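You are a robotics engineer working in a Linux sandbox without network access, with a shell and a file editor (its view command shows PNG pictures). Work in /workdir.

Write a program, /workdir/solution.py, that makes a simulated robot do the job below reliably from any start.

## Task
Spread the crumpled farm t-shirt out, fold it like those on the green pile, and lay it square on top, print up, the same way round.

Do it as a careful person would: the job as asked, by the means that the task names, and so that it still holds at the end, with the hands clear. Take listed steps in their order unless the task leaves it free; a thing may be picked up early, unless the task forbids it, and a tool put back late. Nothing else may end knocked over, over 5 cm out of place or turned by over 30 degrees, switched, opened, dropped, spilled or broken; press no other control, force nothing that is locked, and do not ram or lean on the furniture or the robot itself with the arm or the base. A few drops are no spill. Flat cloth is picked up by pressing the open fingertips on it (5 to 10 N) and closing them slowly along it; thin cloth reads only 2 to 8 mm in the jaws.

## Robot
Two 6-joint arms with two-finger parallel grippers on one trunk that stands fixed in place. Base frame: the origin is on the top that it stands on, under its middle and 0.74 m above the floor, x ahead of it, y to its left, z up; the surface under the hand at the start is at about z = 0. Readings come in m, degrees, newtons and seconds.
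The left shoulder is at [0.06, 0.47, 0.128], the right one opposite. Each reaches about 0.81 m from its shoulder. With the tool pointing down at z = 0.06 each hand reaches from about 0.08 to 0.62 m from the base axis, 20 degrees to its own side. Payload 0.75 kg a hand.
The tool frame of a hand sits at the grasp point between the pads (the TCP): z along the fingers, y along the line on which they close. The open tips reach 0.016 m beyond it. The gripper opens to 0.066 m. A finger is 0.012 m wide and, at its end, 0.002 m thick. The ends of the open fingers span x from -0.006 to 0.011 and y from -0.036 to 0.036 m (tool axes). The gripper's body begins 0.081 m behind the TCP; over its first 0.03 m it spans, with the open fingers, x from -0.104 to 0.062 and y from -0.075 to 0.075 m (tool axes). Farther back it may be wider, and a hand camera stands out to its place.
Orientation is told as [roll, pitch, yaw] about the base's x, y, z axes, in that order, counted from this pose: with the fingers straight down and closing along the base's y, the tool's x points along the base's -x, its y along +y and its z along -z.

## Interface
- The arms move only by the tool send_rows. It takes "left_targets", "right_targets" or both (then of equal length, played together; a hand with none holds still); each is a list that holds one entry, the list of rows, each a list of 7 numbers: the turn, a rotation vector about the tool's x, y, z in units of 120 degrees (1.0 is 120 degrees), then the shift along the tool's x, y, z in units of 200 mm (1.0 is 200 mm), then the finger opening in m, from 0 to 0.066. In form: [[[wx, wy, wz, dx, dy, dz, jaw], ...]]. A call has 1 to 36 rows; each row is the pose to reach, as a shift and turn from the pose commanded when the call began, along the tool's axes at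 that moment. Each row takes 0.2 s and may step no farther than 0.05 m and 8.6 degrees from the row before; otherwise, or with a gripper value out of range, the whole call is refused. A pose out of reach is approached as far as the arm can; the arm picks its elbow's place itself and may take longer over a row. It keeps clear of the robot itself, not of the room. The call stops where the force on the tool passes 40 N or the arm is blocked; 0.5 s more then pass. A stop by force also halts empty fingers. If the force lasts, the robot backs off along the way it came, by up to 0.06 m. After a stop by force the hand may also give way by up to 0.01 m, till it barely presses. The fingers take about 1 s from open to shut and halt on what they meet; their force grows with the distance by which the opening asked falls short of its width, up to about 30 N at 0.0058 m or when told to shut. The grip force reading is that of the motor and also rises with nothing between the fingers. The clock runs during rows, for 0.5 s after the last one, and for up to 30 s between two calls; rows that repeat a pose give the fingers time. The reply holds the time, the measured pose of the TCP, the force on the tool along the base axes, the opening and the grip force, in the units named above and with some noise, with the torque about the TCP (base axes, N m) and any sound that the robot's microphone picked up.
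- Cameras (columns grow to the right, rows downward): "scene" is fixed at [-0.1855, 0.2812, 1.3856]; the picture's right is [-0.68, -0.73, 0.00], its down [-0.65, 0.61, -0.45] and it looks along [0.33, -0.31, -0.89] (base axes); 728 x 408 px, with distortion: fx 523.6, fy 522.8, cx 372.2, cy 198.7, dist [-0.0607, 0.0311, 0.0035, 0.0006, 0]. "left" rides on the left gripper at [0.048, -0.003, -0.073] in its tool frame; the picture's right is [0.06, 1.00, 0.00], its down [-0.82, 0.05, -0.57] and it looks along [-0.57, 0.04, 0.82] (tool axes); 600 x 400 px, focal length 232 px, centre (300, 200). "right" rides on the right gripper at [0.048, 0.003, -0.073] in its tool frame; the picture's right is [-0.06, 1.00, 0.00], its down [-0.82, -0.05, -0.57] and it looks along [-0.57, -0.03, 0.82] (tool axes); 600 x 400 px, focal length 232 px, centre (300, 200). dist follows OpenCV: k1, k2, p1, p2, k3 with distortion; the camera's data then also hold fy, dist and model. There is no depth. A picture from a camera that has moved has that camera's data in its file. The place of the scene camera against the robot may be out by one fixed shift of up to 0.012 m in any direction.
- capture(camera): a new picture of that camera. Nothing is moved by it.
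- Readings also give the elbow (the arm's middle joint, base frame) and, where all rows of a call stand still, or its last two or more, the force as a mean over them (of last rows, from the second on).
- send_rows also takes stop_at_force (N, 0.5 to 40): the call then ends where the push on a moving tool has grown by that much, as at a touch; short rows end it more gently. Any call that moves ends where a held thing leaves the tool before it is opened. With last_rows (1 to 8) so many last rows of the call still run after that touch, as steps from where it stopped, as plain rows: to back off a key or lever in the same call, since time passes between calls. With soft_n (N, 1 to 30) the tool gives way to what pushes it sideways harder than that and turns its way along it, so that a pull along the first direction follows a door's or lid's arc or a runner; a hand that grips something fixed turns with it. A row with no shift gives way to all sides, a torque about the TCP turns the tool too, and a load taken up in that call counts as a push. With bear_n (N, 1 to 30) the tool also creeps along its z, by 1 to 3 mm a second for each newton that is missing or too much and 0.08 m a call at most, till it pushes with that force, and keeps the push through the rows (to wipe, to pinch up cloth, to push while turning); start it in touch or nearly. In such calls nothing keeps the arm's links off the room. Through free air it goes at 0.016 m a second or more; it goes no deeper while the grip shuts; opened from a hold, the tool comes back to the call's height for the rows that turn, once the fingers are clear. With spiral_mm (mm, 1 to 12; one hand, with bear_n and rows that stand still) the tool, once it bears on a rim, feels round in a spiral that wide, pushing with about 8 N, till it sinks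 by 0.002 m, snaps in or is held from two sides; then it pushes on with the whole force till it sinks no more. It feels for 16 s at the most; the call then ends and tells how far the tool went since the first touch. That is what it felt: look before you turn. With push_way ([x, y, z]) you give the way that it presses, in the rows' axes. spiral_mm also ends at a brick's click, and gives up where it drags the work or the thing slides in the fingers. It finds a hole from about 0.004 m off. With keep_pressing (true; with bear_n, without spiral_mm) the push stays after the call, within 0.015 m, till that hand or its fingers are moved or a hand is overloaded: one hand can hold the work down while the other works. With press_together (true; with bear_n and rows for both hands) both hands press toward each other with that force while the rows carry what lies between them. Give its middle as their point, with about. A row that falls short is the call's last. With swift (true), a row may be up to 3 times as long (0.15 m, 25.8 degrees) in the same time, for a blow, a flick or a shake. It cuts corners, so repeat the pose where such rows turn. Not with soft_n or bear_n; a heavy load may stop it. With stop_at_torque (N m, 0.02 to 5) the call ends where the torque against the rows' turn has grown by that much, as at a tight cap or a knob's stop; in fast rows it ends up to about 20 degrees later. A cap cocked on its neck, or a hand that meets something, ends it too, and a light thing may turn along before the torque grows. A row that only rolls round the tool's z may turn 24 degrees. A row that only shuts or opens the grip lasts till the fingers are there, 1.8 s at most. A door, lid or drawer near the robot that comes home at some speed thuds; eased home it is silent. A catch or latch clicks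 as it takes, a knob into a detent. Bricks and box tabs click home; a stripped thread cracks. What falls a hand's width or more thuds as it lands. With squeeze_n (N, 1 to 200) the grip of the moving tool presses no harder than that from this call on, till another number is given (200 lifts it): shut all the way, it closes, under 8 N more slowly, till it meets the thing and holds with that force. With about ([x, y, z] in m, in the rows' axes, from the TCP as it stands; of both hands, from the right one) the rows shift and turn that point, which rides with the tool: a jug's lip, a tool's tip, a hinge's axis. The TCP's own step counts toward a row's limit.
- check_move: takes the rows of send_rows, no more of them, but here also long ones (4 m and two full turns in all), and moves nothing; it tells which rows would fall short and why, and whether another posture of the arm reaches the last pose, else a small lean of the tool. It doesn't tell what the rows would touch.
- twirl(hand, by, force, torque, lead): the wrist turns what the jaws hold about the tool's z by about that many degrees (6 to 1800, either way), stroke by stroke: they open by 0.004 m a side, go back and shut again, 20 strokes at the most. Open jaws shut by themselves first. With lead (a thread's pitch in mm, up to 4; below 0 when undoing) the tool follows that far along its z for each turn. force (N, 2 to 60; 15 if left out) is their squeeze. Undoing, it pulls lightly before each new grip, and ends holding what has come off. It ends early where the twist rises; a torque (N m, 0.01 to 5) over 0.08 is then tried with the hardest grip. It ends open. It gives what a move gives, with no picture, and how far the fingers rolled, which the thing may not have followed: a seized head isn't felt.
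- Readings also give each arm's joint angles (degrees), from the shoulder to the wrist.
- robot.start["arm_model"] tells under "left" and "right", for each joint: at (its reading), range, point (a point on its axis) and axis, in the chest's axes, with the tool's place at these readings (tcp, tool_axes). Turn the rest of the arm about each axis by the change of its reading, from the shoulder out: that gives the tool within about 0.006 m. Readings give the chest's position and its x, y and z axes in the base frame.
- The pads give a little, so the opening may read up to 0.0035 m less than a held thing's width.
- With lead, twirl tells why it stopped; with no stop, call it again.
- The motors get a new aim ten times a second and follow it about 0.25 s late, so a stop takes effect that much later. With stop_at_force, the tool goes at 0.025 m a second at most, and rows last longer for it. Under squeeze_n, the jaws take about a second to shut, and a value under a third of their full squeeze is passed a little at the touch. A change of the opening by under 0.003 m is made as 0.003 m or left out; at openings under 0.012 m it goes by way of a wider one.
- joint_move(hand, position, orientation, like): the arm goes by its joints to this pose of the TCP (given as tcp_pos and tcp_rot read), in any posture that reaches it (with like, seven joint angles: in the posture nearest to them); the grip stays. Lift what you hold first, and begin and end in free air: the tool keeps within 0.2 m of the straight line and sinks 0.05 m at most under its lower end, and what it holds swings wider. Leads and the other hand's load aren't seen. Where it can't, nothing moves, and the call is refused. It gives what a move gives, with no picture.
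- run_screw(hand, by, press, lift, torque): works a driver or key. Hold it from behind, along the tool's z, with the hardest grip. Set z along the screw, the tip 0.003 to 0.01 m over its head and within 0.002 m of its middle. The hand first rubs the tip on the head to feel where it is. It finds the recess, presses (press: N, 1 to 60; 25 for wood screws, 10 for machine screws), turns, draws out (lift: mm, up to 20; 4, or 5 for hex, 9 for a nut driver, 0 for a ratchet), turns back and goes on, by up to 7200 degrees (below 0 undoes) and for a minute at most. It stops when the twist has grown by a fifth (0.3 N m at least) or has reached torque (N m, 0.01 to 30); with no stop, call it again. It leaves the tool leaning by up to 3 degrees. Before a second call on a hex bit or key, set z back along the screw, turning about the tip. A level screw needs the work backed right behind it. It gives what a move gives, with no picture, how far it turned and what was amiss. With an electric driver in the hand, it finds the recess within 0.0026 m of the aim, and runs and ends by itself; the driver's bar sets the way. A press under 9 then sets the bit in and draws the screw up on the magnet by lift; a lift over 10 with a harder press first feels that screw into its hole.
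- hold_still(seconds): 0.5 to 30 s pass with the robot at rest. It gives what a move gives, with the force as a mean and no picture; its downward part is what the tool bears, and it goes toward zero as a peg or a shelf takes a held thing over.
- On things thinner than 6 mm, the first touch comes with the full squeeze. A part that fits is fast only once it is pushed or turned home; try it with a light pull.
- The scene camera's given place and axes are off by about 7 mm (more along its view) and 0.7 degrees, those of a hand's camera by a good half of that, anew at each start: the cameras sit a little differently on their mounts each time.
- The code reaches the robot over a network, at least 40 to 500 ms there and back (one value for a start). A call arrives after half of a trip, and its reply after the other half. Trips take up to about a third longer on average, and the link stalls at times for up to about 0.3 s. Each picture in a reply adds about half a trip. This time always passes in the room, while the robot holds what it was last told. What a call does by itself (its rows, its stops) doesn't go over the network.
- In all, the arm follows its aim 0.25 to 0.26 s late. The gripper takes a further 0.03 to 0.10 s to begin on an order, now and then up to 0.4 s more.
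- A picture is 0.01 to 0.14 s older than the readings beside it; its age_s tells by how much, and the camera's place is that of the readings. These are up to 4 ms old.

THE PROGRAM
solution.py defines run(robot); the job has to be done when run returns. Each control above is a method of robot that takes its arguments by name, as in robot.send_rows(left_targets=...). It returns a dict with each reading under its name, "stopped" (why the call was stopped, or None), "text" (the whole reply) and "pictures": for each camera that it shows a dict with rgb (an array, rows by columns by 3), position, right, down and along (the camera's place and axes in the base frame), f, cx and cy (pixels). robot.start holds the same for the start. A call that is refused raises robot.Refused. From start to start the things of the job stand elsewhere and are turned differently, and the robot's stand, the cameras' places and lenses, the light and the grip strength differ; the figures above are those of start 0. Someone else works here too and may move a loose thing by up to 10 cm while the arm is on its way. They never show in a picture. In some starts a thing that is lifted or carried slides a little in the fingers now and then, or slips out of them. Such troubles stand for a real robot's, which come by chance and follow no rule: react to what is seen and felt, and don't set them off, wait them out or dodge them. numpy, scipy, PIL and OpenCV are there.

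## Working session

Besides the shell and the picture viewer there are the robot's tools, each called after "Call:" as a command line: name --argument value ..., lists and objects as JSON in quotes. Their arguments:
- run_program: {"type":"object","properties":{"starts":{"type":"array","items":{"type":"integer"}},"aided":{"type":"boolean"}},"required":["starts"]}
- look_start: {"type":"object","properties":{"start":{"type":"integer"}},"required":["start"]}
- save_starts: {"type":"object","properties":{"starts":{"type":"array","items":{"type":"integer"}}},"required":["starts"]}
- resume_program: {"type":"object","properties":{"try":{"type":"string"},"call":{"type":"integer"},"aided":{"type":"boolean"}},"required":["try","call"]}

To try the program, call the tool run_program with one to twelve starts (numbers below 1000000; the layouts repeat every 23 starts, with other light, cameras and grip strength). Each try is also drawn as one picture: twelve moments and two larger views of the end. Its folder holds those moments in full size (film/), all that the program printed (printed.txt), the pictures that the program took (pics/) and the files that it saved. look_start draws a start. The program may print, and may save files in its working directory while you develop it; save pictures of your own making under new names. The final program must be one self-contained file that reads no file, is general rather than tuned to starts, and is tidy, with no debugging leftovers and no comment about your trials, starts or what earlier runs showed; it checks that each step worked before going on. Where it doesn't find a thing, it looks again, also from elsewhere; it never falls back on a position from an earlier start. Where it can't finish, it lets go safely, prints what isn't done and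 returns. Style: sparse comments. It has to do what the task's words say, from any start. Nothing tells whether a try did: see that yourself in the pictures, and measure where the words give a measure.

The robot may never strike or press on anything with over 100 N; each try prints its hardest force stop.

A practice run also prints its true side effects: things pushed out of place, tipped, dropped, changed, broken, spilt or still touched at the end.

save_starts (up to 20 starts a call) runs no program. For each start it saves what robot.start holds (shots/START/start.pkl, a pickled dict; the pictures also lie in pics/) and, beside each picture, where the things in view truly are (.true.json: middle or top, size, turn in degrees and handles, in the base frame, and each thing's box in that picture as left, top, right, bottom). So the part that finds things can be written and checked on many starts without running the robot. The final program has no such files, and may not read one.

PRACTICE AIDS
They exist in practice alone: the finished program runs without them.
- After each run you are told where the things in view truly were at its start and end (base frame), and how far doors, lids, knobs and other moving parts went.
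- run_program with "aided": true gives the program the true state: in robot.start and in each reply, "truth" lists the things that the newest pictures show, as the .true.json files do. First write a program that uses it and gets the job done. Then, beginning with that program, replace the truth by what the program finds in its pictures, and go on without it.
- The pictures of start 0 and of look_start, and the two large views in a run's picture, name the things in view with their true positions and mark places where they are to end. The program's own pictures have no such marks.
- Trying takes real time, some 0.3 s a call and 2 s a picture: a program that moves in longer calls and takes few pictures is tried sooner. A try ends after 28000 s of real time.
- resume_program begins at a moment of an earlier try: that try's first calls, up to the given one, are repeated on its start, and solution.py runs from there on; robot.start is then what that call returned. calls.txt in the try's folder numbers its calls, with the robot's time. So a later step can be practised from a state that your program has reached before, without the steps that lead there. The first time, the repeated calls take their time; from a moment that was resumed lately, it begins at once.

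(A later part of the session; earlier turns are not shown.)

```bash
cd /workdir; cat dev/a_arms.py dev/b_view.py
```

```text
"""Spread a crumpled t-shirt, fold it like those on the pile and lay it on top."""
import cv2
import numpy as np
from scipy import ndimage, optimize
from scipy.spatial import cKDTree
from scipy.spatial.transform import Rotation

HANDS = ("left", "right")
OTHER = {"left": "right", "right": "left"}
SHOULDER = {"left": np.array([0.06, 0.47, 0.128]), "right": np.array([0.06, -0.47, 0.128])}
UPPER_ARM, FOREARM, HAND_LENGTH = 0.3057, 0.3, 0.2
SIDE_WALL = -0.585
FINGERS_DOWN = np.diag([-1.0, 1.0, -1.0])
UP = np.array([0.0, 0.0, 1.0])
# The gripper as balls: x, y, z in the tool frame, radius.
GRIPPER = np.array([
    [0, 0.022, 0.005, 0.011], [0, -0.022, 0.005, 0.011], [0, 0.03, -0.045, 0.025], [0, -0.03, -0.045, 0.025],
    [0, 0.05, -0.1, 0.033], [0, -0.05, -0.1, 0.033], [-0.1, 0, -0.118, 0.04], [-0.05, 0, -0.125, 0.03],
    [0.048, 0, -0.088, 0.02], [0, 0, -0.15, 0.042], [0, 0, -0.2, 0.042]])
RADII = np.r_[GRIPPER[:, 3], [0.035] * 5, 0.065]
YAW, LEAN, SIDE, JAW = 3, 4, 5, 6


class Trouble(Exception):
    """A step did not work."""


def length(v):
    return np.linalg.norm(v, axis=-1)


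def unit(v):
    v = np.asarray(v, float)
    return v / np.maximum(length(v), 1e-9)[..., None]


def heading(v):
    return np.degrees(np.arctan2(v[..., 1], v[..., 0]))


def direction(degrees):
    return np.stack([np.cos(np.radians(degrees)), np.sin(np.radians(degrees))], -1)


def left_of(v):
    return np.stack([-v[..., 1], v[..., 0]], -1)


def wrap(degrees, period=360.0):
    return (degrees + period / 2) % period - period / 2


def outward(hand, place):
    return unit(np.asarray(place)[..., :2] - SHOULDER[hand][:2])


def pose(xy=(None, None), z=None, yaw=None, lean=None, side=None, jaw=None):
    """The fingers close across `yaw`; their tips lean away from the shoulder and to the left of that.

    What is left out stays as it is."""
    return np.array([xy[0], xy[1], z, yaw, lean, side, jaw], float)


def tilted(toward):
    t = np.radians(toward).reshape(-1, 2)
    return Rotation.from_rotvec(np.stack([t[:, 1], -t[:, 0], np.zeros(len(t))], -1))


def orientation(hand, poses):
    out = outward(hand, poses)
    tilt = tilted(poses[..., LEAN, None] * out + poses[..., SIDE, None] * left_of(out))
    spin = Rotation.from_rotvec(np.radians(poses[..., YAW]).reshape(-1, 1) * UP)
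    return ((tilt * spin).as_matrix() @ FINGERS_DOWN).reshape(*poses.shape[:-1], 3, 3)


def arm_shape(hand, poses):
    """Centres of the balls that cover gripper and forearm, and the room left in the joints (m, roughly)."""
    p, R = poses[..., :3], orientation(hand, poses)
    wrist = p - HAND_LENGTH * R[..., 2]
    d = wrist - SHOULDER[hand]
    span, radius, plane = length(d), length(d[..., :2]), unit(d[..., :2])
    rise = np.arctan2(d[..., 2], radius)
    rise += np.arccos(((span ** 2 + UPPER_ARM ** 2 - FOREARM ** 2) / (2 * span * UPPER_ARM)).clip(-1, 1))
    elbow = SHOULDER[hand] + UPPER_ARM * np.concatenate([np.cos(rise)[..., None] * plane, np.sin(rise)[..., None]], -1)
    fingers, arm = R[..., 2], wrist - elbow
    bend = np.degrees(np.arctan2(arm[..., 2], (arm[..., :2] * plane).sum(-1))
                      - np.arctan2((fingers[..., :2] * plane).sum(-1), -fingers[..., 2])) + 90
    askew = np.degrees(np.arcsin(abs((left_of(plane) * fingers[..., :2]).sum(-1))))
    ahead = (d[..., :2] * outward(hand, p)).sum(-1)
    room = np.min([0.6 - span, span - 0.14, ahead - 0.07, (125 - bend) * 0.003, (bend - askew - 10) * 0.003], axis=0)
    gripper = p[..., None, :] + np.einsum("...ij,kj->...ki", R, GRIPPER[:, :3])
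    forearm = wrist[..., None, :] + np.linspace(0, 1, 7)[1:, None] * (elbow - wrist)[..., None, :]
    return np.concatenate([gripper, forearm], -2), room


def clearance(hand, poses, wall, other=None):
    """Least gap to joint limits, walls, shelf, table, pole, the arms' feet and the other arm (its poses)."""
    c, room = arm_shape(hand, poses)
    shelf = np.maximum([wall - 0.105, -0.55, 0.3] - c, c - [wall, 0.2, 0.46]).clip(0)
    pole = np.hypot(c[..., 0] + 0.15 * c[..., 2], c[..., 1]) - np.where(c[..., 2] < 0.1, 0.05, 0.03)
    gaps = [wall - c[..., 0], c[..., 1] - SIDE_WALL, length(shelf), pole,
            np.where(np.arange(len(RADII)) < 4, 1, c[..., 2])]
    for s in SHOULDER.values():
        gaps.append(np.hypot((length(c[..., :2] - s[:2]) - 0.085).clip(0), (c[..., 2] - 0.16).clip(0)))
    if other is not None:
        c2 = arm_shape(OTHER[hand], other)[0]
        squares = (c * c).sum(-1)[..., None] + (c2 * c2).sum(-1)[..., None, :] - 2 * c @ c2.swapaxes(-1, -2)
        gaps.append((np.sqrt(squares.clip(0)) - RADII).min(-1))
    return np.minimum(room, (np.min(gaps, axis=0) - RADII).min(-1))


class Arms:
    """Moves both hands along paths given in the base frame."""

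    def __init__(self, robot, wall):
        self.robot = robot
        self.now = robot.start
        self.wall = {h: wall for h in HANDS}
        self.aim = {h: self.measured(h) for h in HANDS}

    def measured(self, hand):
        p = np.array(self.now[hand + "_tcp_pos"], float)
        turn = Rotation.from_euler("xyz", self.now[hand + "_tcp_rot"], degrees=True)
        tips, out = turn.apply(-UP), outward(hand, p)
        toward = np.degrees(np.arccos(np.clip(-tips[2], -1, 1))) * unit(tips[:2])
        yaw = heading((tilted(toward).inv() * turn).apply([1.0, 0, 0])[0])
        return pose(p, p[2], heading(out) + wrap(yaw - heading(out)), toward @ out, toward @ left_of(out),
                    self.width(hand) if self.width(hand) > 0.02 else 0.0)

    def width(self, hand):
        return self.now[hand + "_grip_width"]

    def holds(self, hand):
        return 0.0004 < self.width(hand) < 0.025

    def picture(self, camera):
        return self.robot.capture(camera=camera)["pictures"][camera]

    def go(self, *legs, step=0.045, exact=False, anyway=False, **options):
        """Each leg maps hands to poses, and may name its "step" or least "rows".

        Unless `exact`, the hands lean more or less than asked where they need the room."""
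        hands = [h for h in HANDS if any(h in leg for leg in legs)]
        path, ends = {h: self.aim[h][None] for h in HANDS}, [0]
        for leg in legs:
            goal = {h: np.where(np.isnan(leg.get(h, pose())), path[h][-1], leg.get(h, pose())) for h in HANDS}
            n = max(int(max(length((goal[h] - path[h][-1])[:3]) / 0.02,
                            abs(goal[h] - path[h][-1])[YAW:JAW].max() / 6)) + 1 for h in hands)
            path = {h: np.vstack([path[h], np.linspace(path[h][-1], goal[h], n + 1)[1:]]) for h in HANDS}
            ends.append(ends[-1] + n)
        if not exact:
            for h in hands:
                path[h] = self._with_room(h, path[h], path[OTHER[h]])
            for h in hands:
                room = clearance(h, path[h], self.wall[h], path[OTHER[h]])
                if room.min() < min(-0.009, room[0] - 0.004) and not anyway:
                    log("   tight", h, room.min().round(3), path[h][room.argmin()].round(3))  # DBG
                    raise Trouble(f"the {h} arm has no room")
        rows = [self._timed({h: path[h][a:b + 1] for h in hands}, leg.get("step", step), leg.get("rows", 1), 22 if options.get("swift") else 8)
                for leg, a, b in zip(legs, ends, ends[1:])]
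        rows = {h: np.vstack([r[h] for r in rows]) for h in hands}
        total = len(rows[hands[0]])
        for part in np.array_split(np.arange(total), -(-total // 36)):
            self._send({h: rows[h][part] for h in hands}, options)

    def _with_room(self, hand, path, other):
        if clearance(hand, path[1:], self.wall[hand], other[1:]).min() > 0.015:
            return path
        more = np.array([(lean, side) for lean in range(-72, 73, 4) for side in range(-30, 31, 6)], float)
        choices = np.repeat(path[:, None], len(more), axis=1)
        choices[..., LEAN:JAW] += more
        lack = (0.018 - clearance(hand, choices, self.wall[hand], other[:, None])).clip(0)
        cost = 0.002 * length(more) ** 2 + 4e5 * lack ** 2
        change = 0.04 * length(more[:, None] - more) ** 2
        best, came_from = np.where(more.any(1), np.inf, 0), []
        for row in cost[1:]:
            total = best + change
            came_from.append(total.argmin(1))
            best = total.min(1) + row
        picks = [best.argmin()]
        for links in came_from[::-1]:
            picks.append(links[picks[-1]])
        return choices[np.arange(len(path)), picks[::-1]]

    @staticmethod
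    def _timed(path, step, least, turn):
        def efforts(poses):
            each = []
            for h, p in poses.items():
                turns = Rotation.from_matrix(orientation(h, p))
                each += [length(np.diff(p[:, :3], axis=0)) / step, np.degrees((turns[:-1].inv() * turns[1:]).magnitude()) / turn]
            return np.max(each, axis=0) + 1e-6
        total = np.r_[0, np.cumsum(efforts(path))]
        n = max(least, int(total[-1] * 0.97) + 1)
        while True:
            at = np.linspace(0, total[-1], n + 1)
            rows = {h: np.stack([np.interp(at, total, column) for column in p.T], -1) for h, p in path.items()}
            if efforts(rows).max() < 1.06:
                return {h: r[1:] for h, r in rows.items()}
            n += 1

    def _send(self, rows, options):
        targets = {}
        for h, poses in rows.items():
            R0 = orientation(h, self.aim[h])
            turns = Rotation.from_matrix(R0.T @ orientation(h, poses)).as_rotvec() / np.radians(120)
            shifts = (poses[:, :3] - self.aim[h][:3]) @ R0 / 0.2
            targets[h + "_targets"] = [np.hstack([turns, shifts, poses[:, JAW:].clip(0, 0.066)]).tolist()]
        self.now = self.robot.send_rows(**targets, **options)
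        trouble = self.now["stopped"]
        for h, poses in rows.items():
            self.aim[h] = poses[-1].copy()
            if "bear_n" in options:
                self.aim[h][2] = self.measured(h)[2]
            elif length((self.measured(h) - self.aim[h])[:3]) > 0.04:
                trouble = trouble or f"the {h} hand fell short"
        if trouble:
            for h in rows:
                self.aim[h][:JAW] = self.measured(h)[:JAW]
            raise Trouble(str(trouble))


# The table seen from above: row 0 is farthest ahead, column 0 farthest left.
CELL = 0.002
FAR, LEFT = 0.7, 0.68
MAP_SHAPE = (400, 640)


def to_cell(xy):
    xy = np.asarray(xy, float)
    return np.stack([(LEFT - xy[..., 1]) / CELL, (FAR - xy[..., 0]) / CELL], -1)


def to_table(cell):
    cell = np.asarray(cell, float)
    return np.stack([FAR - cell[..., 1] * CELL, LEFT - cell[..., 0] * CELL], -1)


GRID = to_table(np.stack(np.meshgrid(np.arange(MAP_SHAPE[1]), np.arange(MAP_SHAPE[0])), -1))


def project(pic, points):
    d = np.asarray(points, float) - pic["position"]
    depth = np.maximum(d @ pic["along"], 1e-4)
    x, y = d @ pic["right"] / depth, d @ pic["down"] / depth
    if "dist" in pic:
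        k1, k2, p1, p2, k3 = pic["dist"]
        r = np.minimum(x * x + y * y, 2.0)
        g = 1 + r * (k1 + r * (k2 + r * k3))
        x, y = x * g + 2 * p1 * x * y + p2 * (r + 2 * x * x), y * g + p1 * (r + 2 * y * y) + 2 * p2 * x * y
    return np.stack([pic["f"] * x + pic["cx"], pic.get("fy", pic["f"]) * y + pic["cy"]], -1)


def from_above(pic, z=0.004):
    """The picture as a map of the plane at height z, and where the map is covered by it."""
    uv = project(pic, np.dstack([GRID, np.full(MAP_SHAPE, z)])).clip(-9, 9999).astype(np.float32)
    rows, columns = pic["rgb"].shape[:2]
    seen = (uv >= 1).all(-1) & (uv[..., 0] < columns - 2) & (uv[..., 1] < rows - 2)
    return cv2.remap(pic["rgb"].astype(np.float32), uv[..., 0], uv[..., 1], cv2.INTER_LINEAR), seen


def disc(radius):
    n = 2 * int(round(radius / CELL)) + 1
    return cv2.getStructuringElement(cv2.MORPH_ELLIPSE, (n, n))


def grown(mask, radius):
    return (cv2.dilate if radius > 0 else cv2.erode)(mask.astype(np.uint8), disc(abs(radius))) > 0


def outline(mask, spacing=0.002):
    """The longest contour, evenly sampled, anticlockwise seen from above."""
    big = cv2.resize(cv2.GaussianBlur(mask.astype(np.float32), (0, 0), 0.8), None, fx=2, fy=2) > 0.45
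    ring = max(cv2.findContours(big.astype(np.uint8), cv2.RETR_EXTERNAL, cv2.CHAIN_APPROX_NONE)[0], key=len)
    ring = ndimage.gaussian_filter1d(to_table(ring[:, 0] / 2 - 0.25), 1.5, axis=0, mode="wrap")
    return resampled(ring, spacing)


def resampled(ring, spacing):
    if np.sum(ring[:, 0] * np.roll(ring[:, 1], -1) - ring[:, 1] * np.roll(ring[:, 0], -1)) < 0:
        ring = ring[::-1]
    ring = np.vstack([ring, ring[:1]])
    s = np.r_[0, np.cumsum(np.linalg.norm(np.diff(ring, axis=0), axis=1))]
    even = np.arange(0, s[-1] - spacing / 2, spacing)
    return np.stack([np.interp(even, s, ring[:, k]) for k in range(2)], -1)


class View:
    """One picture mapped onto the table, with the cloth in it."""

    def __init__(self, pic, z=0.004, table=None):
        self.pic, self.z = pic, z
        rgb, self.seen = from_above(pic, z)
        if table is None:
            table = (GRID[..., 0] > -0.04) & (GRID[..., 0] < 0.62) & (abs(GRID[..., 1] - 0.03) < 0.58)
        self.seen &= table
        glare = rgb[..., 0] > 240
        bare = self.seen & ~glare & (rgb[..., 0] > 0.95 * rgb[..., 1]) & (rgb.sum(-1) > 200)
        tint = np.array([1.17, 1.0, 0.78])
        if bare.sum() > 300:
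            tint = np.median(rgb[bare] / rgb[bare][:, 1:2].clip(1), axis=0)
        bare |= self.seen & glare
        self.rgb = rgb / tint / (np.median(rgb[bare][:, 1]) if bare.any() else 180.0)
        r, g, b = np.moveaxis(cv2.GaussianBlur(self.rgb.astype(np.float32), (0, 0), 0.6), -1, 0)
        self.greenness = np.where(glare, 0, (g - r) / (g + r + 0.1))
        self.green = self.seen & (self.greenness > 0.1)
        self.orange = self.seen & ((r - g) / (g + r + 0.1) > 0.13) & (r > 0.45)
        self.orange &= grown(self.green, 0.012)
        self.dark = ~self.green & ~self.orange & (g < 0.36)
        cloth = grown(grown(self.green | self.orange, 0.002), -0.002)
        self.cloth = ndimage.binary_fill_holes(cloth)

    def pieces(self, least=0.004):
        labels, n = ndimage.label(grown(grown(self.cloth, -0.002), 0.002))
        areas = ndimage.sum(labels > 0, labels, range(1, n + 1)) * CELL ** 2
        return [labels == i + 1 for i in np.argsort(-areas) if areas[i] > least]
```

```bash
cd /workdir; cat dev/c_hands.py dev/d_shape.py dev/dbg.py; cat dev/fake.py res.py setvar.py; cat /tmp/t3.py
```

```text
def tips(mask, sharper=140, span=0.03):
    """Corners of a silhouette as (place, inward direction, angle)."""
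    ring, n = outline(mask), int(span / 0.002)
    a, b = np.roll(ring, n, 0) - ring, np.roll(ring, -n, 0) - ring
    angle = np.degrees(np.arctan2(b[:, 0] * a[:, 1] - b[:, 1] * a[:, 0], (a * b).sum(1))) % 360
    found = np.where((angle == ndimage.minimum_filter1d(angle, 21, mode="wrap")) & (angle < sharper))[0]
    return [(ring[i], unit(unit(a[i]) + unit(b[i])), angle[i]) for i in found]


def find_wall(pic):
    """How far ahead the bright table top ends."""
    rgb, seen = from_above(pic, 0.0)
    band = abs(GRID[0, :, 1] - 0.05) < 0.25
    light = np.log(rgb[:, band].sum(-1) + 20)
    drop = (light[4:] - light[:-4]) * (seen[4:, band] & seen[:-4, band])
    drop = np.percentile(ndimage.maximum_filter1d(drop, 3, axis=0), 35, axis=1)
    ahead = GRID[2:-2, 0, 0]
    return ahead[np.argmax(drop * (ahead > 0.45))]


def lobes(mask, radius=0.04):
    """Flaps that stand out from a heap, biggest first, in the form of tips."""
    beyond = ndimage.distance_transform_edt(~grown(grown(mask, -radius), radius)) * CELL * mask
    labels, n = ndimage.label(beyond > 0.004)
    sizes, corners = ndimage.sum(beyond, labels, range(1, n + 1)), tips(mask, 170)
    ends = [GRID[ndimage.maximum_position(beyond, labels, i + 1)] for i in np.argsort(-sizes)]
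    return [min(corners, key=lambda t: length(t[0] - end)) for end in ends]


class Grip:
    """A pinch: its pose on the map, how wide the fingers start, and which way the hand creeps as they shut."""

    def __init__(self, hand, spot, room, opening, creep):
        self.hand, self.pose, self.room, self.opening, self.creep = hand, spot, room, opening, creep
        self.inward = unit(creep)
        self.xy = spot[:2] + creep
        self.yaw = spot[YAW]


class Worker:
    """Looks and pinches. Places are those of the scene camera's map; `shift` takes them to a hand's readings."""

    PARK = {"left": pose((0.27, 0.55), 0.2, 20, 0, 0), "right": pose((0.31, -0.45), 0.2, 5, 0, 0)}

    def __init__(self, robot):
        self.arms = Arms(robot, 0.6)
        self.look()
        self.wall = find_wall(self.view.pic)
        self.arms.wall = {h: self.wall for h in HANDS}
        self.shift = {h: np.zeros(2) for h in HANDS}
        self.shift_known = set()

    def look(self, z=0.004):
        self.view = View(self.arms.picture("scene"), z)
        return self.view

    def at(self, hand, xy, z, toward=None, **more):
        """A pose over a place on the map; `toward` is the way the fingertips lean (degrees along x and y)."""
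        xy = np.asarray(xy[:2]) + self.shift[hand]
        if toward is not None:
            more.update(lean=outward(hand, xy) @ toward, side=left_of(outward(hand, xy)) @ toward)
        return pose(xy, z, **more)

    def place(self, hand):
        return self.arms.aim[hand][:2] - self.shift[hand]

    def grip(self, hand, xy, yaws, slack=0, opening=0.045, creep=(0, 0), dip=(0, 0)):
        """The roomiest pinch at one of the yaws, give or take `slack`. Its fingertips are level but for `dip`."""
        spot = self.at(hand, xy, 0.018, jaw=0)
        out = outward(hand, spot)
        turn, lean, yaw = (a.ravel() for a in np.meshgrid(np.linspace(-slack, slack, 2 * int(slack // 8) + 1),
                                                          np.arange(-52, 53, 4), yaws))
        roll = wrap(yaw + turn - heading(out))
        poses = np.tile(spot, (len(turn), 1))
        poses[:, YAW] = heading(out) + roll
        toward = lean[:, None] * direction(poses[:, YAW]) + dip
        poses[:, LEAN], poses[:, SIDE] = toward @ out, toward @ left_of(out)
        other = self.arms.aim[OTHER[hand]]
        room = np.min([clearance(hand, poses + pose((0, 0), dz, 0, 0, 0, 0), self.arms.wall[hand], other)
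                       for dz in (0, 0.045)], axis=0)
        best = np.argmax(4000 * room.clip(None, 0.018) - 0.4 * abs(lean) - 15 * abs(turn) / (slack + 1)
                         - 0.05 * abs(roll) - 99 * (abs(roll) > 140))
        poses[best, :2] = xy
        return Grip(hand, poses[best], room[best], opening, np.asarray(creep, float))

    def sight(self, hand, xy):
        """Matches the hand camera's silhouette round xy to the scene camera's, and so renews the hand's shift."""
        close = View(self.arms.picture(hand), self.view.z)
        guess = xy + self.shift[hand]
        reach = 22 if hand not in self.shift_known else 13
        weight = close.seen & ~grown(close.dark, 0.004)
        weight = weight * np.exp(-(length(GRID - guess) / 0.06) ** 2)
        c, r = np.round(to_cell(guess)).astype(int)
        n = 50
        patch = np.pad(((close.cloth * 2.0 - 1) * weight).astype(np.float32), n)[r:r + 2 * n + 1, c:c + 2 * n + 1]
        c, r = np.round(to_cell(xy)).astype(int)
        scene = ((self.view.cloth * 2.0 - 1) * ~self.view.dark).astype(np.float32)
        m = n + reach
        match = cv2.matchTemplate(np.pad(scene, m)[r:r + 2 * m + 1, c:c + 2 * m + 1], patch, cv2.TM_CCORR)
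        match /= max(np.abs(patch).sum(), 1.0)
        steps = np.arange(-reach, reach + 1)
        cost = 0.03 * (steps[:, None] ** 2 + steps ** 2) / reach ** 2
        j, i = np.unravel_index((match - cost).argmax(), match.shape)
        share = (patch > 0) * patch
        good = match[j, i] > 0.75 and share.sum() > 25
        log("   sight", hand, np.round(self.shift[hand], 3), CELL * np.array([steps[j], steps[i]]), match[j, i].round(2), share.sum().round())  # DBG
        if good:
            self.shift[hand] = self.shift[hand] + CELL * np.array([steps[j], steps[i]])
            self.shift_known.add(hand)
            for h in HANDS:
                if h not in self.shift_known:
                    self.shift[h] = self.shift[hand].copy()
                self.arms.wall[h] = self.wall + self.shift[h][0]
        return good

    def pinch(self, grip, thick=0.0):
        arms, h = self.arms, grip.hand
        log("   grip", h, grip.pose.round(3).tolist(), grip.room.round(3))  # DBG
        if grip.room < -0.004:
            raise Trouble("the cloth is out of reach")

        def over(z, by=0.0):
            return {h: self.at(h, grip.pose[:2] + by, z + thick, yaw=grip.yaw, lean=grip.pose[LEAN], side=grip.pose[SIDE],
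                               jaw=grip.opening)}
        fingers = orientation(h, over(0)[h])[:2, 2]
        arms.go(over(0.095, -0.06 * fingers), over(0.06))
        for deeper in (0, 0.006):
            self.sight(h, grip.pose[:2])
            by = deeper * grip.inward - 0.016 * fingers - (arms.measured(h) - arms.aim[h])[:2].clip(-0.01, 0.01)
            arms.go(over(0.05, by), over(0.022, by), exact=True)
            shut = [{h: pose(jaw=0)}]
            if grip.creep.any():
                shut = [{h: pose(arms.aim[h][:2] + grip.creep, jaw=0), "rows": 4}, {h: pose(), "rows": 5}]
            down = (orientation(h, arms.aim[h]).T @ -UP).tolist()
            arms.go({h: pose(), "rows": 6 if thick else 4}, *shut, exact=True, bear_n=6, push_way=down, squeeze_n=28)
            if arms.holds(h):
                return grip.xy + deeper * grip.inward
            log("   MISSED")  # DBG
            arms.go({h: pose(z=0.05)}, {**over(0.06), "rows": 4}, exact=True)
        raise Trouble("the fingers did not catch the cloth")

    def check(self, hands):
        if not all(self.arms.holds(h) for h in hands):
            raise Trouble("the cloth is not in the fingers")

    def let_go(self, hands, opening=0.04, sweep=None):
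        """Opens and draws back. With `sweep` ({hand: shift}) the hands move that way as they open."""
        arms = self.arms
        legs = [{h: pose(jaw=opening) for h in hands}]
        spots = {h: arms.aim[h][:3] for h in hands}
        if sweep:
            spots = {h: spots[h] + [*sweep[h], 0.003] for h in hands}
            legs = [{**{h: pose((arms.aim[h][:2] + spots[h][:2]) / 2, jaw=opening) for h in hands}, "rows": 3},
                    {**{h: pose(spots[h], spots[h][2]) for h in hands}, "rows": 3}]
        away = {h: spots[h] - (0.01 if sweep else 0.03) * orientation(h, arms.aim[h])[:, 2] + 0.03 * UP for h in hands}
        arms.go(*legs, exact=True)
        arms.go({h: pose(away[h], away[h][2]) for h in hands}, anyway=True)

    def lag(self, hand):
        return (self.arms.aim[hand] - self.arms.measured(hand))[:3]

    def drawn_back(self, hand, z):
        p = self.arms.aim[hand]
        return pose((min(p[0], self.arms.wall[hand] - 0.22), p[1]), max(p[2], z), side=0)

    def park(self, hands=HANDS):
        self.arms.go({h: self.drawn_back(h, 0.11) for h in hands}, {h: self.PARK[h] for h in hands}, anyway=True)

    def lay(self, starts, ends, depth, last=0.028, **turning):
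        """Legs that lay cloth, hanging `depth` below the hands, down and draw it out.

        `turning` gives parts of the pose as {hand: (shares of the way, values)}."""
        return [{h: self.at(h, starts[h] + t * (np.asarray(ends[h]) - starts[h]), last + (depth - last) * (1 - t) ** 0.65,
                            **{name: np.interp(t, *v[h]) for name, v in turning.items()})
                 for h in starts} for t in (0, 0.25, 0.5, 0.7, 0.87, 0.97, 1)]


# Half a t-shirt, from the middle of the hem round to the neck: along its axis, across it.
HALF_SHIRT = np.array([[0, 0], [0, 0.156], [0.258, 0.156], [0.26, 0.2], [0.335, 0.245], [0.43, 0.048], [0.422, 0]])
SHIRT = np.vstack([HALF_SHIRT, HALF_SHIRT[-2:0:-1] * [1, -1]])
CORNERS = SHIRT[[1, -1, 4, -4]]
HEM, SLEEVES = [0, 1], [2, 3]


def drawn(*polygons):
    mask = np.zeros(MAP_SHAPE, np.uint8)
    for polygon in polygons:
        cv2.fillPoly(mask, [np.round(to_cell(polygon) * 16).astype(np.int32)], 1, shift=4)
    return mask > 0


def overlap(a, b):
    return (a & b).sum() / max((a | b).sum(), 1)


class Frame:
    """Coordinates along and across a direction on the table."""

    def __init__(self, origin, angle):
        self.origin, self.angle = np.asarray(origin, float), angle
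        self.along = direction(angle)
        self.across = left_of(self.along)

    def table(self, uv):
        return self.origin + np.asarray(uv) @ [self.along, self.across]

    def own(self, xy):
        return (np.asarray(xy) - self.origin) @ np.transpose([self.along, self.across])


def fit_flat(mask, angles=range(0, 360, 10)):
    """The frame of the flat t-shirt that fits the silhouette best, and how well it does."""
    ring, model = outline(mask, 0.004), resampled(SHIRT, 0.002)
    tree, middle = cKDTree(model), GRID[mask].mean(0)
    starts = [Frame(middle - 0.225 * direction(a), a) for a in angles]
    first = max(starts, key=lambda f: overlap(drawn(f.table(SHIRT)), mask))
    found = optimize.least_squares(lambda q: tree.query(Frame(q[:2], q[2]).own(ring))[0], [*first.origin, first.angle],
                                   x_scale=[0.01, 0.01, 2], loss="cauchy", f_scale=0.004).x
    frame = Frame(found[:2], found[2])
    return frame, overlap(drawn(frame.table(SHIRT)), mask)


def fit_box(mask):
    """The rectangle that most of the outline follows: its frame, pointing ahead, and its half sizes."""
    ring = outline(mask, 0.004)
    middle, _, angle = cv2.minAreaRect(ring.astype(np.float32))
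    first = Frame(middle, wrap(angle, 90))
    found = optimize.least_squares(lambda q: (abs(Frame(q[:2], q[2]).own(ring)) - q[3:]).max(1),
                                   [*middle, first.angle, *abs(first.own(ring)).max(0)],
                                   x_scale=[0.01, 0.01, 2, 0.01, 0.01], loss="cauchy", f_scale=0.004).x
    return Frame(found[:2], found[2]), found[3:]


def folded_along(angle, offset):
    """The t-shirt's two parts and its corners once it is folded on a line, as places along and off that line."""
    line = Frame([0.225, 0] + offset * direction(angle + 90), angle)
    edge = line.own(resampled(SHIRT, 0.008))
    parts = [np.stack([edge[:, 0], (side * edge[:, 1]).clip(0)], -1)[side * edge[:, 1] > -0.008] for side in (1, -1)]
    corners = line.own(CORNERS)
    return parts, np.stack([corners[:, 0], abs(corners[:, 1])], -1), corners[:, 1] < 0


def coarse(polygons, middle):
    image = np.zeros((62, 80), np.uint8)
    for polygon in polygons:
        if len(polygon) > 2:
            cv2.fillPoly(image, [np.round((polygon - [middle - 0.4, -0.04]) * 1600).astype(np.int32)], 1, shift=4)
    return image


def centred(polygons):
    """A coarse picture of the polygons, with their middle at the picture's, and where that middle was."""
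    guess = np.vstack(polygons)[:, 0].mean()
    middle = guess + 0.01 * (np.nonzero(coarse(polygons, guess))[1].mean() - 40)
    return coarse(polygons, middle).ravel().astype(np.float32), middle


class FoldedShapes:
    """Silhouettes of the t-shirt with one straight fold, to tell which corner lies where."""

    def __init__(self):
        self.folds = [folded_along(a, d) for a in range(0, 360, 5) for d in np.arange(0, 0.25, 0.012)]
        images, self.middles = zip(*(centred(parts) for parts, _, _ in self.folds))
        self.images = np.array(images)

    def fit(self, mask):
        """Overlap of the best shape, the places of CORNERS in it, and which of them lie clear of the other part."""
        ring, best = outline(mask, 0.004), (0.0,)
        hull = cv2.approxPolyDP(cv2.convexHull(ring.astype(np.float32)), 0.012, True)[:, 0]
        for a, b in zip(hull, np.roll(hull, -1, 0)):
            if length(b - a) < 0.2:
                continue
            for turn in (-4, 0, 4):
                line = Frame((a + b) / 2, heading(b - a) + turn)
                for inset in (0.005, -0.005):
                    image, middle = centred([line.own(ring) - [0, inset]])
                    shared = self.images @ image
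                    scores = shared / (self.images.sum(1) + image.sum() - shared)
                    i = scores.argmax()
                    if scores[i] > best[0]:
                        best = scores[i], i, Frame(line.table([middle - self.middles[i], inset]), line.angle)
        if len(best) == 1:
            return 0.0, None, None
        score, i, line = best
        parts, corners, in_second = self.folds[i]
        clear = [c[1] < 0.04 or len(parts[1 - k]) < 3
                 or cv2.pointPolygonTest(parts[1 - k].astype(np.float32), tuple(map(float, c)), True) < -0.02
                 for c, k in zip(corners, in_second.astype(int))]
        log("   parts", [len(p) for p in parts]); self.parts = [line.table(p) for p in parts if len(p) > 2]  # DBG
        return score, line.table(corners), np.array(clear)

import json, time, pickle
_T0 = time.time()
_LOG = open("log.txt", "w")
_N = [0]
def log(*a):
    print(*a, file=_LOG, flush=True)

def _shirt(r):
    for t in r.get("truth", []) or []:
        if t["name"] == "green farm t-shirt":
            return t

class Spy:
    def __init__(self, robot):
        self.r = robot; self.start = robot.start; self.Refused = robot.Refused; self.n = 0; self.truth = _shirt(robot.start); self.recs = []
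    def __getattr__(self, name):
        f = getattr(self.r, name)
        def call(**kw):
            r = f(**kw); self.n += 1
            if name == "capture":
                t = _shirt(r); self.truth = t or self.truth
                log(f"#{self.n} pic {kw['camera']} t={r.get('clock')}", (t["own_corners"], t["neck"], t["lies_open"], t["top_z"]) if t else "")
                self.recs.append(dict(n=self.n, cam=kw["camera"], truth=r.get("truth"), pos=[float(v) for v in r["pictures"][kw["camera"]]["position"]]))
                json.dump(self.recs, open("recs.json", "w"))
            elif name != "check_move":
                s = f"#{self.n} {name} t={r['clock']} wall={time.time()-_T0:.0f} stop={r['stopped']} {[k for k in kw if 'targets' not in k]}"
                for h in HANDS:
                    if h + "_targets" in kw or kw.get("hand") == h:
                        s += f" | {h[0]} p={r[h+'_tcp_pos']} r={r[h+'_tcp_rot']} F={r[h+'_force']} w={r[h+'_grip_width']} g={r[h+'_grasp_force']}"
                odd = [l for l in r["text"].split("\n") if not l.startswith(("left", "right", "clock", "chest"))]
                log(s, odd or "")
            return r
        return call

def snap(view, name, pts=(), lines=(), box=(0.0, 0.66, -0.36, 0.58)):
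    im = (view.rgb[..., ::-1] * 170).clip(0, 255).astype(np.uint8)
    im = cv2.resize(im, None, fx=2, fy=2, interpolation=cv2.INTER_CUBIC)
    cols = [(0, 0, 255), (255, 0, 0), (0, 255, 255), (255, 0, 255)]
    for i, l in enumerate(lines):
        cv2.polylines(im, [np.round(to_cell(l) * 2 + 0.5).astype(np.int32)], False, cols[i % 4], 1)
    for i, p in enumerate(pts):
        cv2.circle(im, tuple(np.round(to_cell(np.array(p)[:2]) * 2 + 0.5).astype(int).tolist()), 5, cols[i % 4], 2)
    (c0, r0), (c1, r1) = (to_cell([box[1], box[3]]) * 2).astype(int), (to_cell([box[0], box[2]]) * 2).astype(int)
    _N[0] += 1
    cv2.imwrite(f"s{_N[0]:02d}_{name}.jpg", im[r0:r1, c0:c1])

_STARTS = [[0.347, 0.4629, 0.3358], [0.2951, 0.376, 0.2913], [0.3104, 0.3255, 0.264], [0.2935, 0.4506, 0.3489], [0.2668, 0.3591, 0.3474], [0.2644, 0.358, 0.3381], [0.3045, 0.4594, 0.2755], [0.2803, 0.3115, 0.3076], [0.3307, 0.4246, 0.3141], [0.3704, 0.4619, 0.2981], [0.2932, 0.4269, 0.3147], [0.3295, 0.3844, 0.24]]
def variant(robot):
    return int(length(np.array(_STARTS) - robot.start["left_tcp_pos"]).argmin())

# kinematic dry run: checks row limits and clearances, replays start pictures
import sys, os, pickle, numpy as np
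sys.path.insert(0,'/workdir'); os.makedirs('/tmp/t',exist_ok=True); os.chdir('/tmp/t')
import solution as S
from scipy.spatial.transform import Rotation as Rot
class Fake:
    class Refused(Exception): pass
    def __init__(s,st,pics=None):
        import json
        s.start=pickle.load(open(f'/workdir/shots/{st}/start.pkl','rb')); s.start['truth']=json.load(open(f'/workdir/shots/{st}/pics/000_scene.true.json'))['things']
        s.r=dict(s.start); s.pics=pics or []; s.cur=s.start['pictures']['scene']; s.wall=0.6+[t for t in s.start['truth'] if t['name'].startswith('folded')][0]['centre'][0]-0.153
        s.P={h:(np.array(s.r[h+'_tcp_pos']),Rot.from_euler('xyz',s.r[h+'_tcp_rot'],degrees=True).as_matrix()@S.FINGERS_DOWN) for h in S.HANDS}
    def capture(s,camera):
        if camera=='scene' and s.pics: s.cur=s.pics.pop(0)
        if camera=='scene': return {'pictures':{camera:s.cur}}
        p,R=s.P[camera]; import cv2
        pic=dict(position=p+R@[0.048,0,-0.073],right=R@[0,1.,0],down=R@[-0.82,0,-0.57],along=R@[-0.57,0,0.82],f=232.,cx=300.,cy=200.)
        u,v=np.meshgrid(np.arange(600),np.arange(400)); d=pic['along']+((u-300)/232)[...,None]*pic['right']+((v-200)/232)[...,None]*pic['down']
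        P=pic['position']+d*((0.004-pic['position'][2])/np.minimum(d[...,2],-1e-3))[...,None]; uv=S.project(s.cur,P).clip(-9,9999).astype(np.float32)
        pic['rgb']=cv2.remap(s.cur['rgb'],uv[...,0],uv[...,1],1); return {'pictures':{camera:pic}}
    def par(s,h):
        a=S.Arms.__new__(S.Arms); a.now={h+'_tcp_pos':s.P[h][0],h+'_tcp_rot':Rot.from_matrix(s.P[h][1]@S.FINGERS_DOWN).as_euler('xyz',degrees=True),h+'_grip_width':0}
        return a.measured(h)
    def hold_still(s,seconds): return s.r
    def send_rows(s,**k):
        hs=[h for h in S.HANDS if h+'_targets' in k]; n=len(k[hs[0]+'_targets'][0]); assert n<=36
        P0=dict(s.P); worst=(9,); f=3 if k.get('swift') else 1; s.r=dict(s.r)
        for i in range(n):
            for h in hs:
                row=np.array(k[h+'_targets'][0][i]); p=P0[h][0]+P0[h][1]@row[3:6]*0.2; R=P0[h][1]@Rot.from_rotvec(row[:3]*np.radians(120)).as_matrix()
                assert np.linalg.norm(p-s.P[h][0])<=0.05*f and np.degrees(Rot.from_matrix(s.P[h][1].T@R).magnitude())<=8.6*f,(i,h)
                s.P[h]=(p,R); s.r[h+'_grip_width']=max(row[6],0.002)
            for h in hs: worst=min(worst,(round(float(S.clearance(h,s.par(h),s.wall,s.par(S.OTHER[h]))),3),h,i,s.par(h).round(2).tolist()))
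        for h in hs:
            s.r[h+'_tcp_pos']=s.P[h][0].round(4).tolist(); s.r[h+'_tcp_rot']=Rot.from_matrix(s.P[h][1]@S.FINGERS_DOWN).as_euler('xyz',degrees=True).round(1).tolist()
        s.r['clock']=round(s.r['clock']+0.2*n+0.8,1)
        if worst[0]<0.006 or os.environ.get('V'): print('t',s.r['clock'],'rows',n,'tight',worst)
        s.r['stopped']=None
        return s.r
# res.py RUN out starts... : strip, packet, done per start
import sys,glob,cv2,numpy as np,re
run,out=sys.argv[1:3]; cols=[]
for s in sys.argv[3:]:
    d=f'runs/{run}_start{s}'; col=[]
    v=re.search(r'variant \d+ (.*)',open(d+'/log.txt').read()); v=re.sub(r"'\w+': |[{}']",'',v[1]) if v else ''
    for n,(r0,r1,c0,c1) in (('strip',(70,630,290,590)),('packet',(50,370,290,590)),('done',(340,660,640,940))):
        f=sorted(glob.glob(f'{d}/s*_{n}.jpg'))
        im=cv2.imread(f[-1])[r0:r1,c0:c1].copy() if f else np.zeros((r1-r0,c1-c0,3),np.uint8)
        col.append(im)
    im=np.vstack(col); cv2.putText(im,s+' '+v,(3,14),0,0.5,(0,0,160),1); cols.append(im)
im=np.hstack(cols); f=min(1,1860/im.shape[1]); cv2.imwrite(out,cv2.resize(im,None,fx=f,fy=f,interpolation=cv2.INTER_AREA))
import sys,pickle,re
T=[pickle.load(open(f'/workdir/shots/{s}/start.pkl','rb'))['left_tcp_pos'] for s in sys.argv[1:]]
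s=open('dev/dbg.py').read().split('\n_STARTS')[0]
s+=f'\n_STARTS = {T}\ndef variant(robot):\n    return int(length(np.array(_STARTS) - robot.start["left_tcp_pos"]).argmin())\n\n'
open('dev/dbg.py','w').write(s)
import sys,glob; sys.path.insert(0,'/workdir/dev'); sys.path.insert(0,'/workdir')
from fake import *
import util,time
def pics(d):
    return {r['n']:util.load(p) for r,p in util.scenes('/workdir/runs/'+d)}
def setup(run,st):
    global P,f,W
    P=pics(f'{run}_start{st}'); print(P.keys())
    f=Fake(st); f.cur=P[1]
    W=S.Worker(f); W.pile=S.grown([m for m in W.view.pieces() if S.GRID[m][:, 1].mean() < -0.1][0],0.006); print(W.wall); W.park()
def stage(name,pic,fn):
    f.cur=pic; t=time.time(); c=f.r['clock']; print('==',name); S.log('==',name)
    W.shift={h:np.zeros(2) for h in S.HANDS}
    try: fn()
    except S.Trouble as e: print('TROUBLE',e); S.recover(W,e)
    print('   cpu',round(time.time()-t,1),'robot',round(f.r['clock']-c,1))
if __name__=='__main__':
    setup('014',5)
    f.pics=[P[k] for k in (29,45,60)]
    stage('spread',P[29],lambda:S.spread(W))
    for kind in ("AFL","AEF","AM"):
        S.V.update(kind=kind); f.pics=[]
        stage('half '+kind,P[104],lambda:S.half_fold(W))
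    for hi,sw in ((0.105,1),(0.14,1),(0.15,0)):
        S.V.update(high=hi,swift=sw); f.pics=[]
        stage('transfer',P[124],lambda:S.transfer(W))
    for st in (0,2,9,10,17,6,13,4,1):
        setup('014',st); L=open(f'/workdir/runs/014_start{st}/log.txt').read().split('\n')
        i=[k for k,l in enumerate(L) if l.startswith('state')][-1]; n=int(L[i-1].split()[0][1:]) if 'pic' in L[i-1] else int(L[i-2].split()[0][1:])
        f.pics=[P[n]]+[pics('014_start5')[60]]*3
        stage(f'flat {st}',P[n],lambda:S.spread(W))
```

```bash
cd /workdir; python3 res.py 015 v/a.jpg 7 8 11 12 14 16; python3 res.py 015 v/b.jpg 18 19 20 21 22 23; ls runs/015_start14; ls runs/015_start14/film; tail -30 runs/015_start14/printed.txt; cat runs/015_start14/*.txt | tail -5 | cut -c1-600
```

```text
calls.txt
film
film.png
log.txt
pics
printed.txt
recs.json
s01_heap.jpg
s02_line.jpg
s03_heap.jpg
s04_line.jpg
s05_laid.jpg
s06_laid.jpg
s07_flat.jpg
s08_heap.jpg
s09_line.jpg
s10_laid.jpg
s11_laid.jpg
s12_flat.jpg
s13_held.jpg
s14_fold.jpg
s15_fold.jpg
s16_held.jpg
s17_held.jpg
s18_fold.jpg
s19_fold.jpg
s20_strip.jpg
s21_over.jpg
s22_packet.jpg
s23_slid.jpg
s24_short.jpg
s25_there.jpg
s26_done.jpg
solution.py
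00_0s.png
01_35s.png
02_71s.png
03_119s.png
04_174s.png
05_267s.png
06_352s.png
07_421s.png
08_445s.png
09_494s.png
10_530s.png
11_545s.png
#225 send_rows t=537.8 wall=2334 stop=None [] | l p=[0.0628, -0.1583, 0.0587] r=[-47.6, 0.2, 0.9] F=[0.3, -6.7, -1.7] w=0.0304 g=0.0 | r p=[0.0651, -0.3062, 0.0767] r=[-13.2, 11.9, -0.9] F=[0.8, -1.0, -2.0] w=0.0296 g=0.0 
#226 send_rows t=539.9 wall=2342 stop=None [] | l p=[0.1166, -0.1013, 0.1412] r=[-44.5, -4.0, 2.6] F=[0.1, -5.1, -0.4] w=0.0304 g=0.0 | r p=[0.1608, -0.3037, 0.1433] r=[-12.2, 20.1, -1.7] F=[-1.7, -2.6, -1.1] w=0.0296 g=0.1 
#227 send_rows t=544.2 wall=2344 stop=None [] | l p=[0.2631, 0.5461, 0.1905] r=[-0.8, 0.3, 20.2] F=[-2.1, 0.3, -2.2] w=0.0304 g=0.0 | r p=[0.305, -0.4508, 0.1937] r=[-0.2, 0.6, 4.7] F=[-3.1, 0.4, -2.8] w=0.0296 g=0.1 
#228 pic scene t=None ([[0.252, -0.228, 0.059], [0.241, -0.265, 0.055], [0.165, -0.209, 0.059], [0.172, -0.287, 0.054]], [0.239, -0.249, 0.06], 0.24, 0.083)
   SEEN done [-0.003 -0.017] [array([0.007, 0.004, 0.01 ]), array([0.005, 0.001, 0.006])]
```

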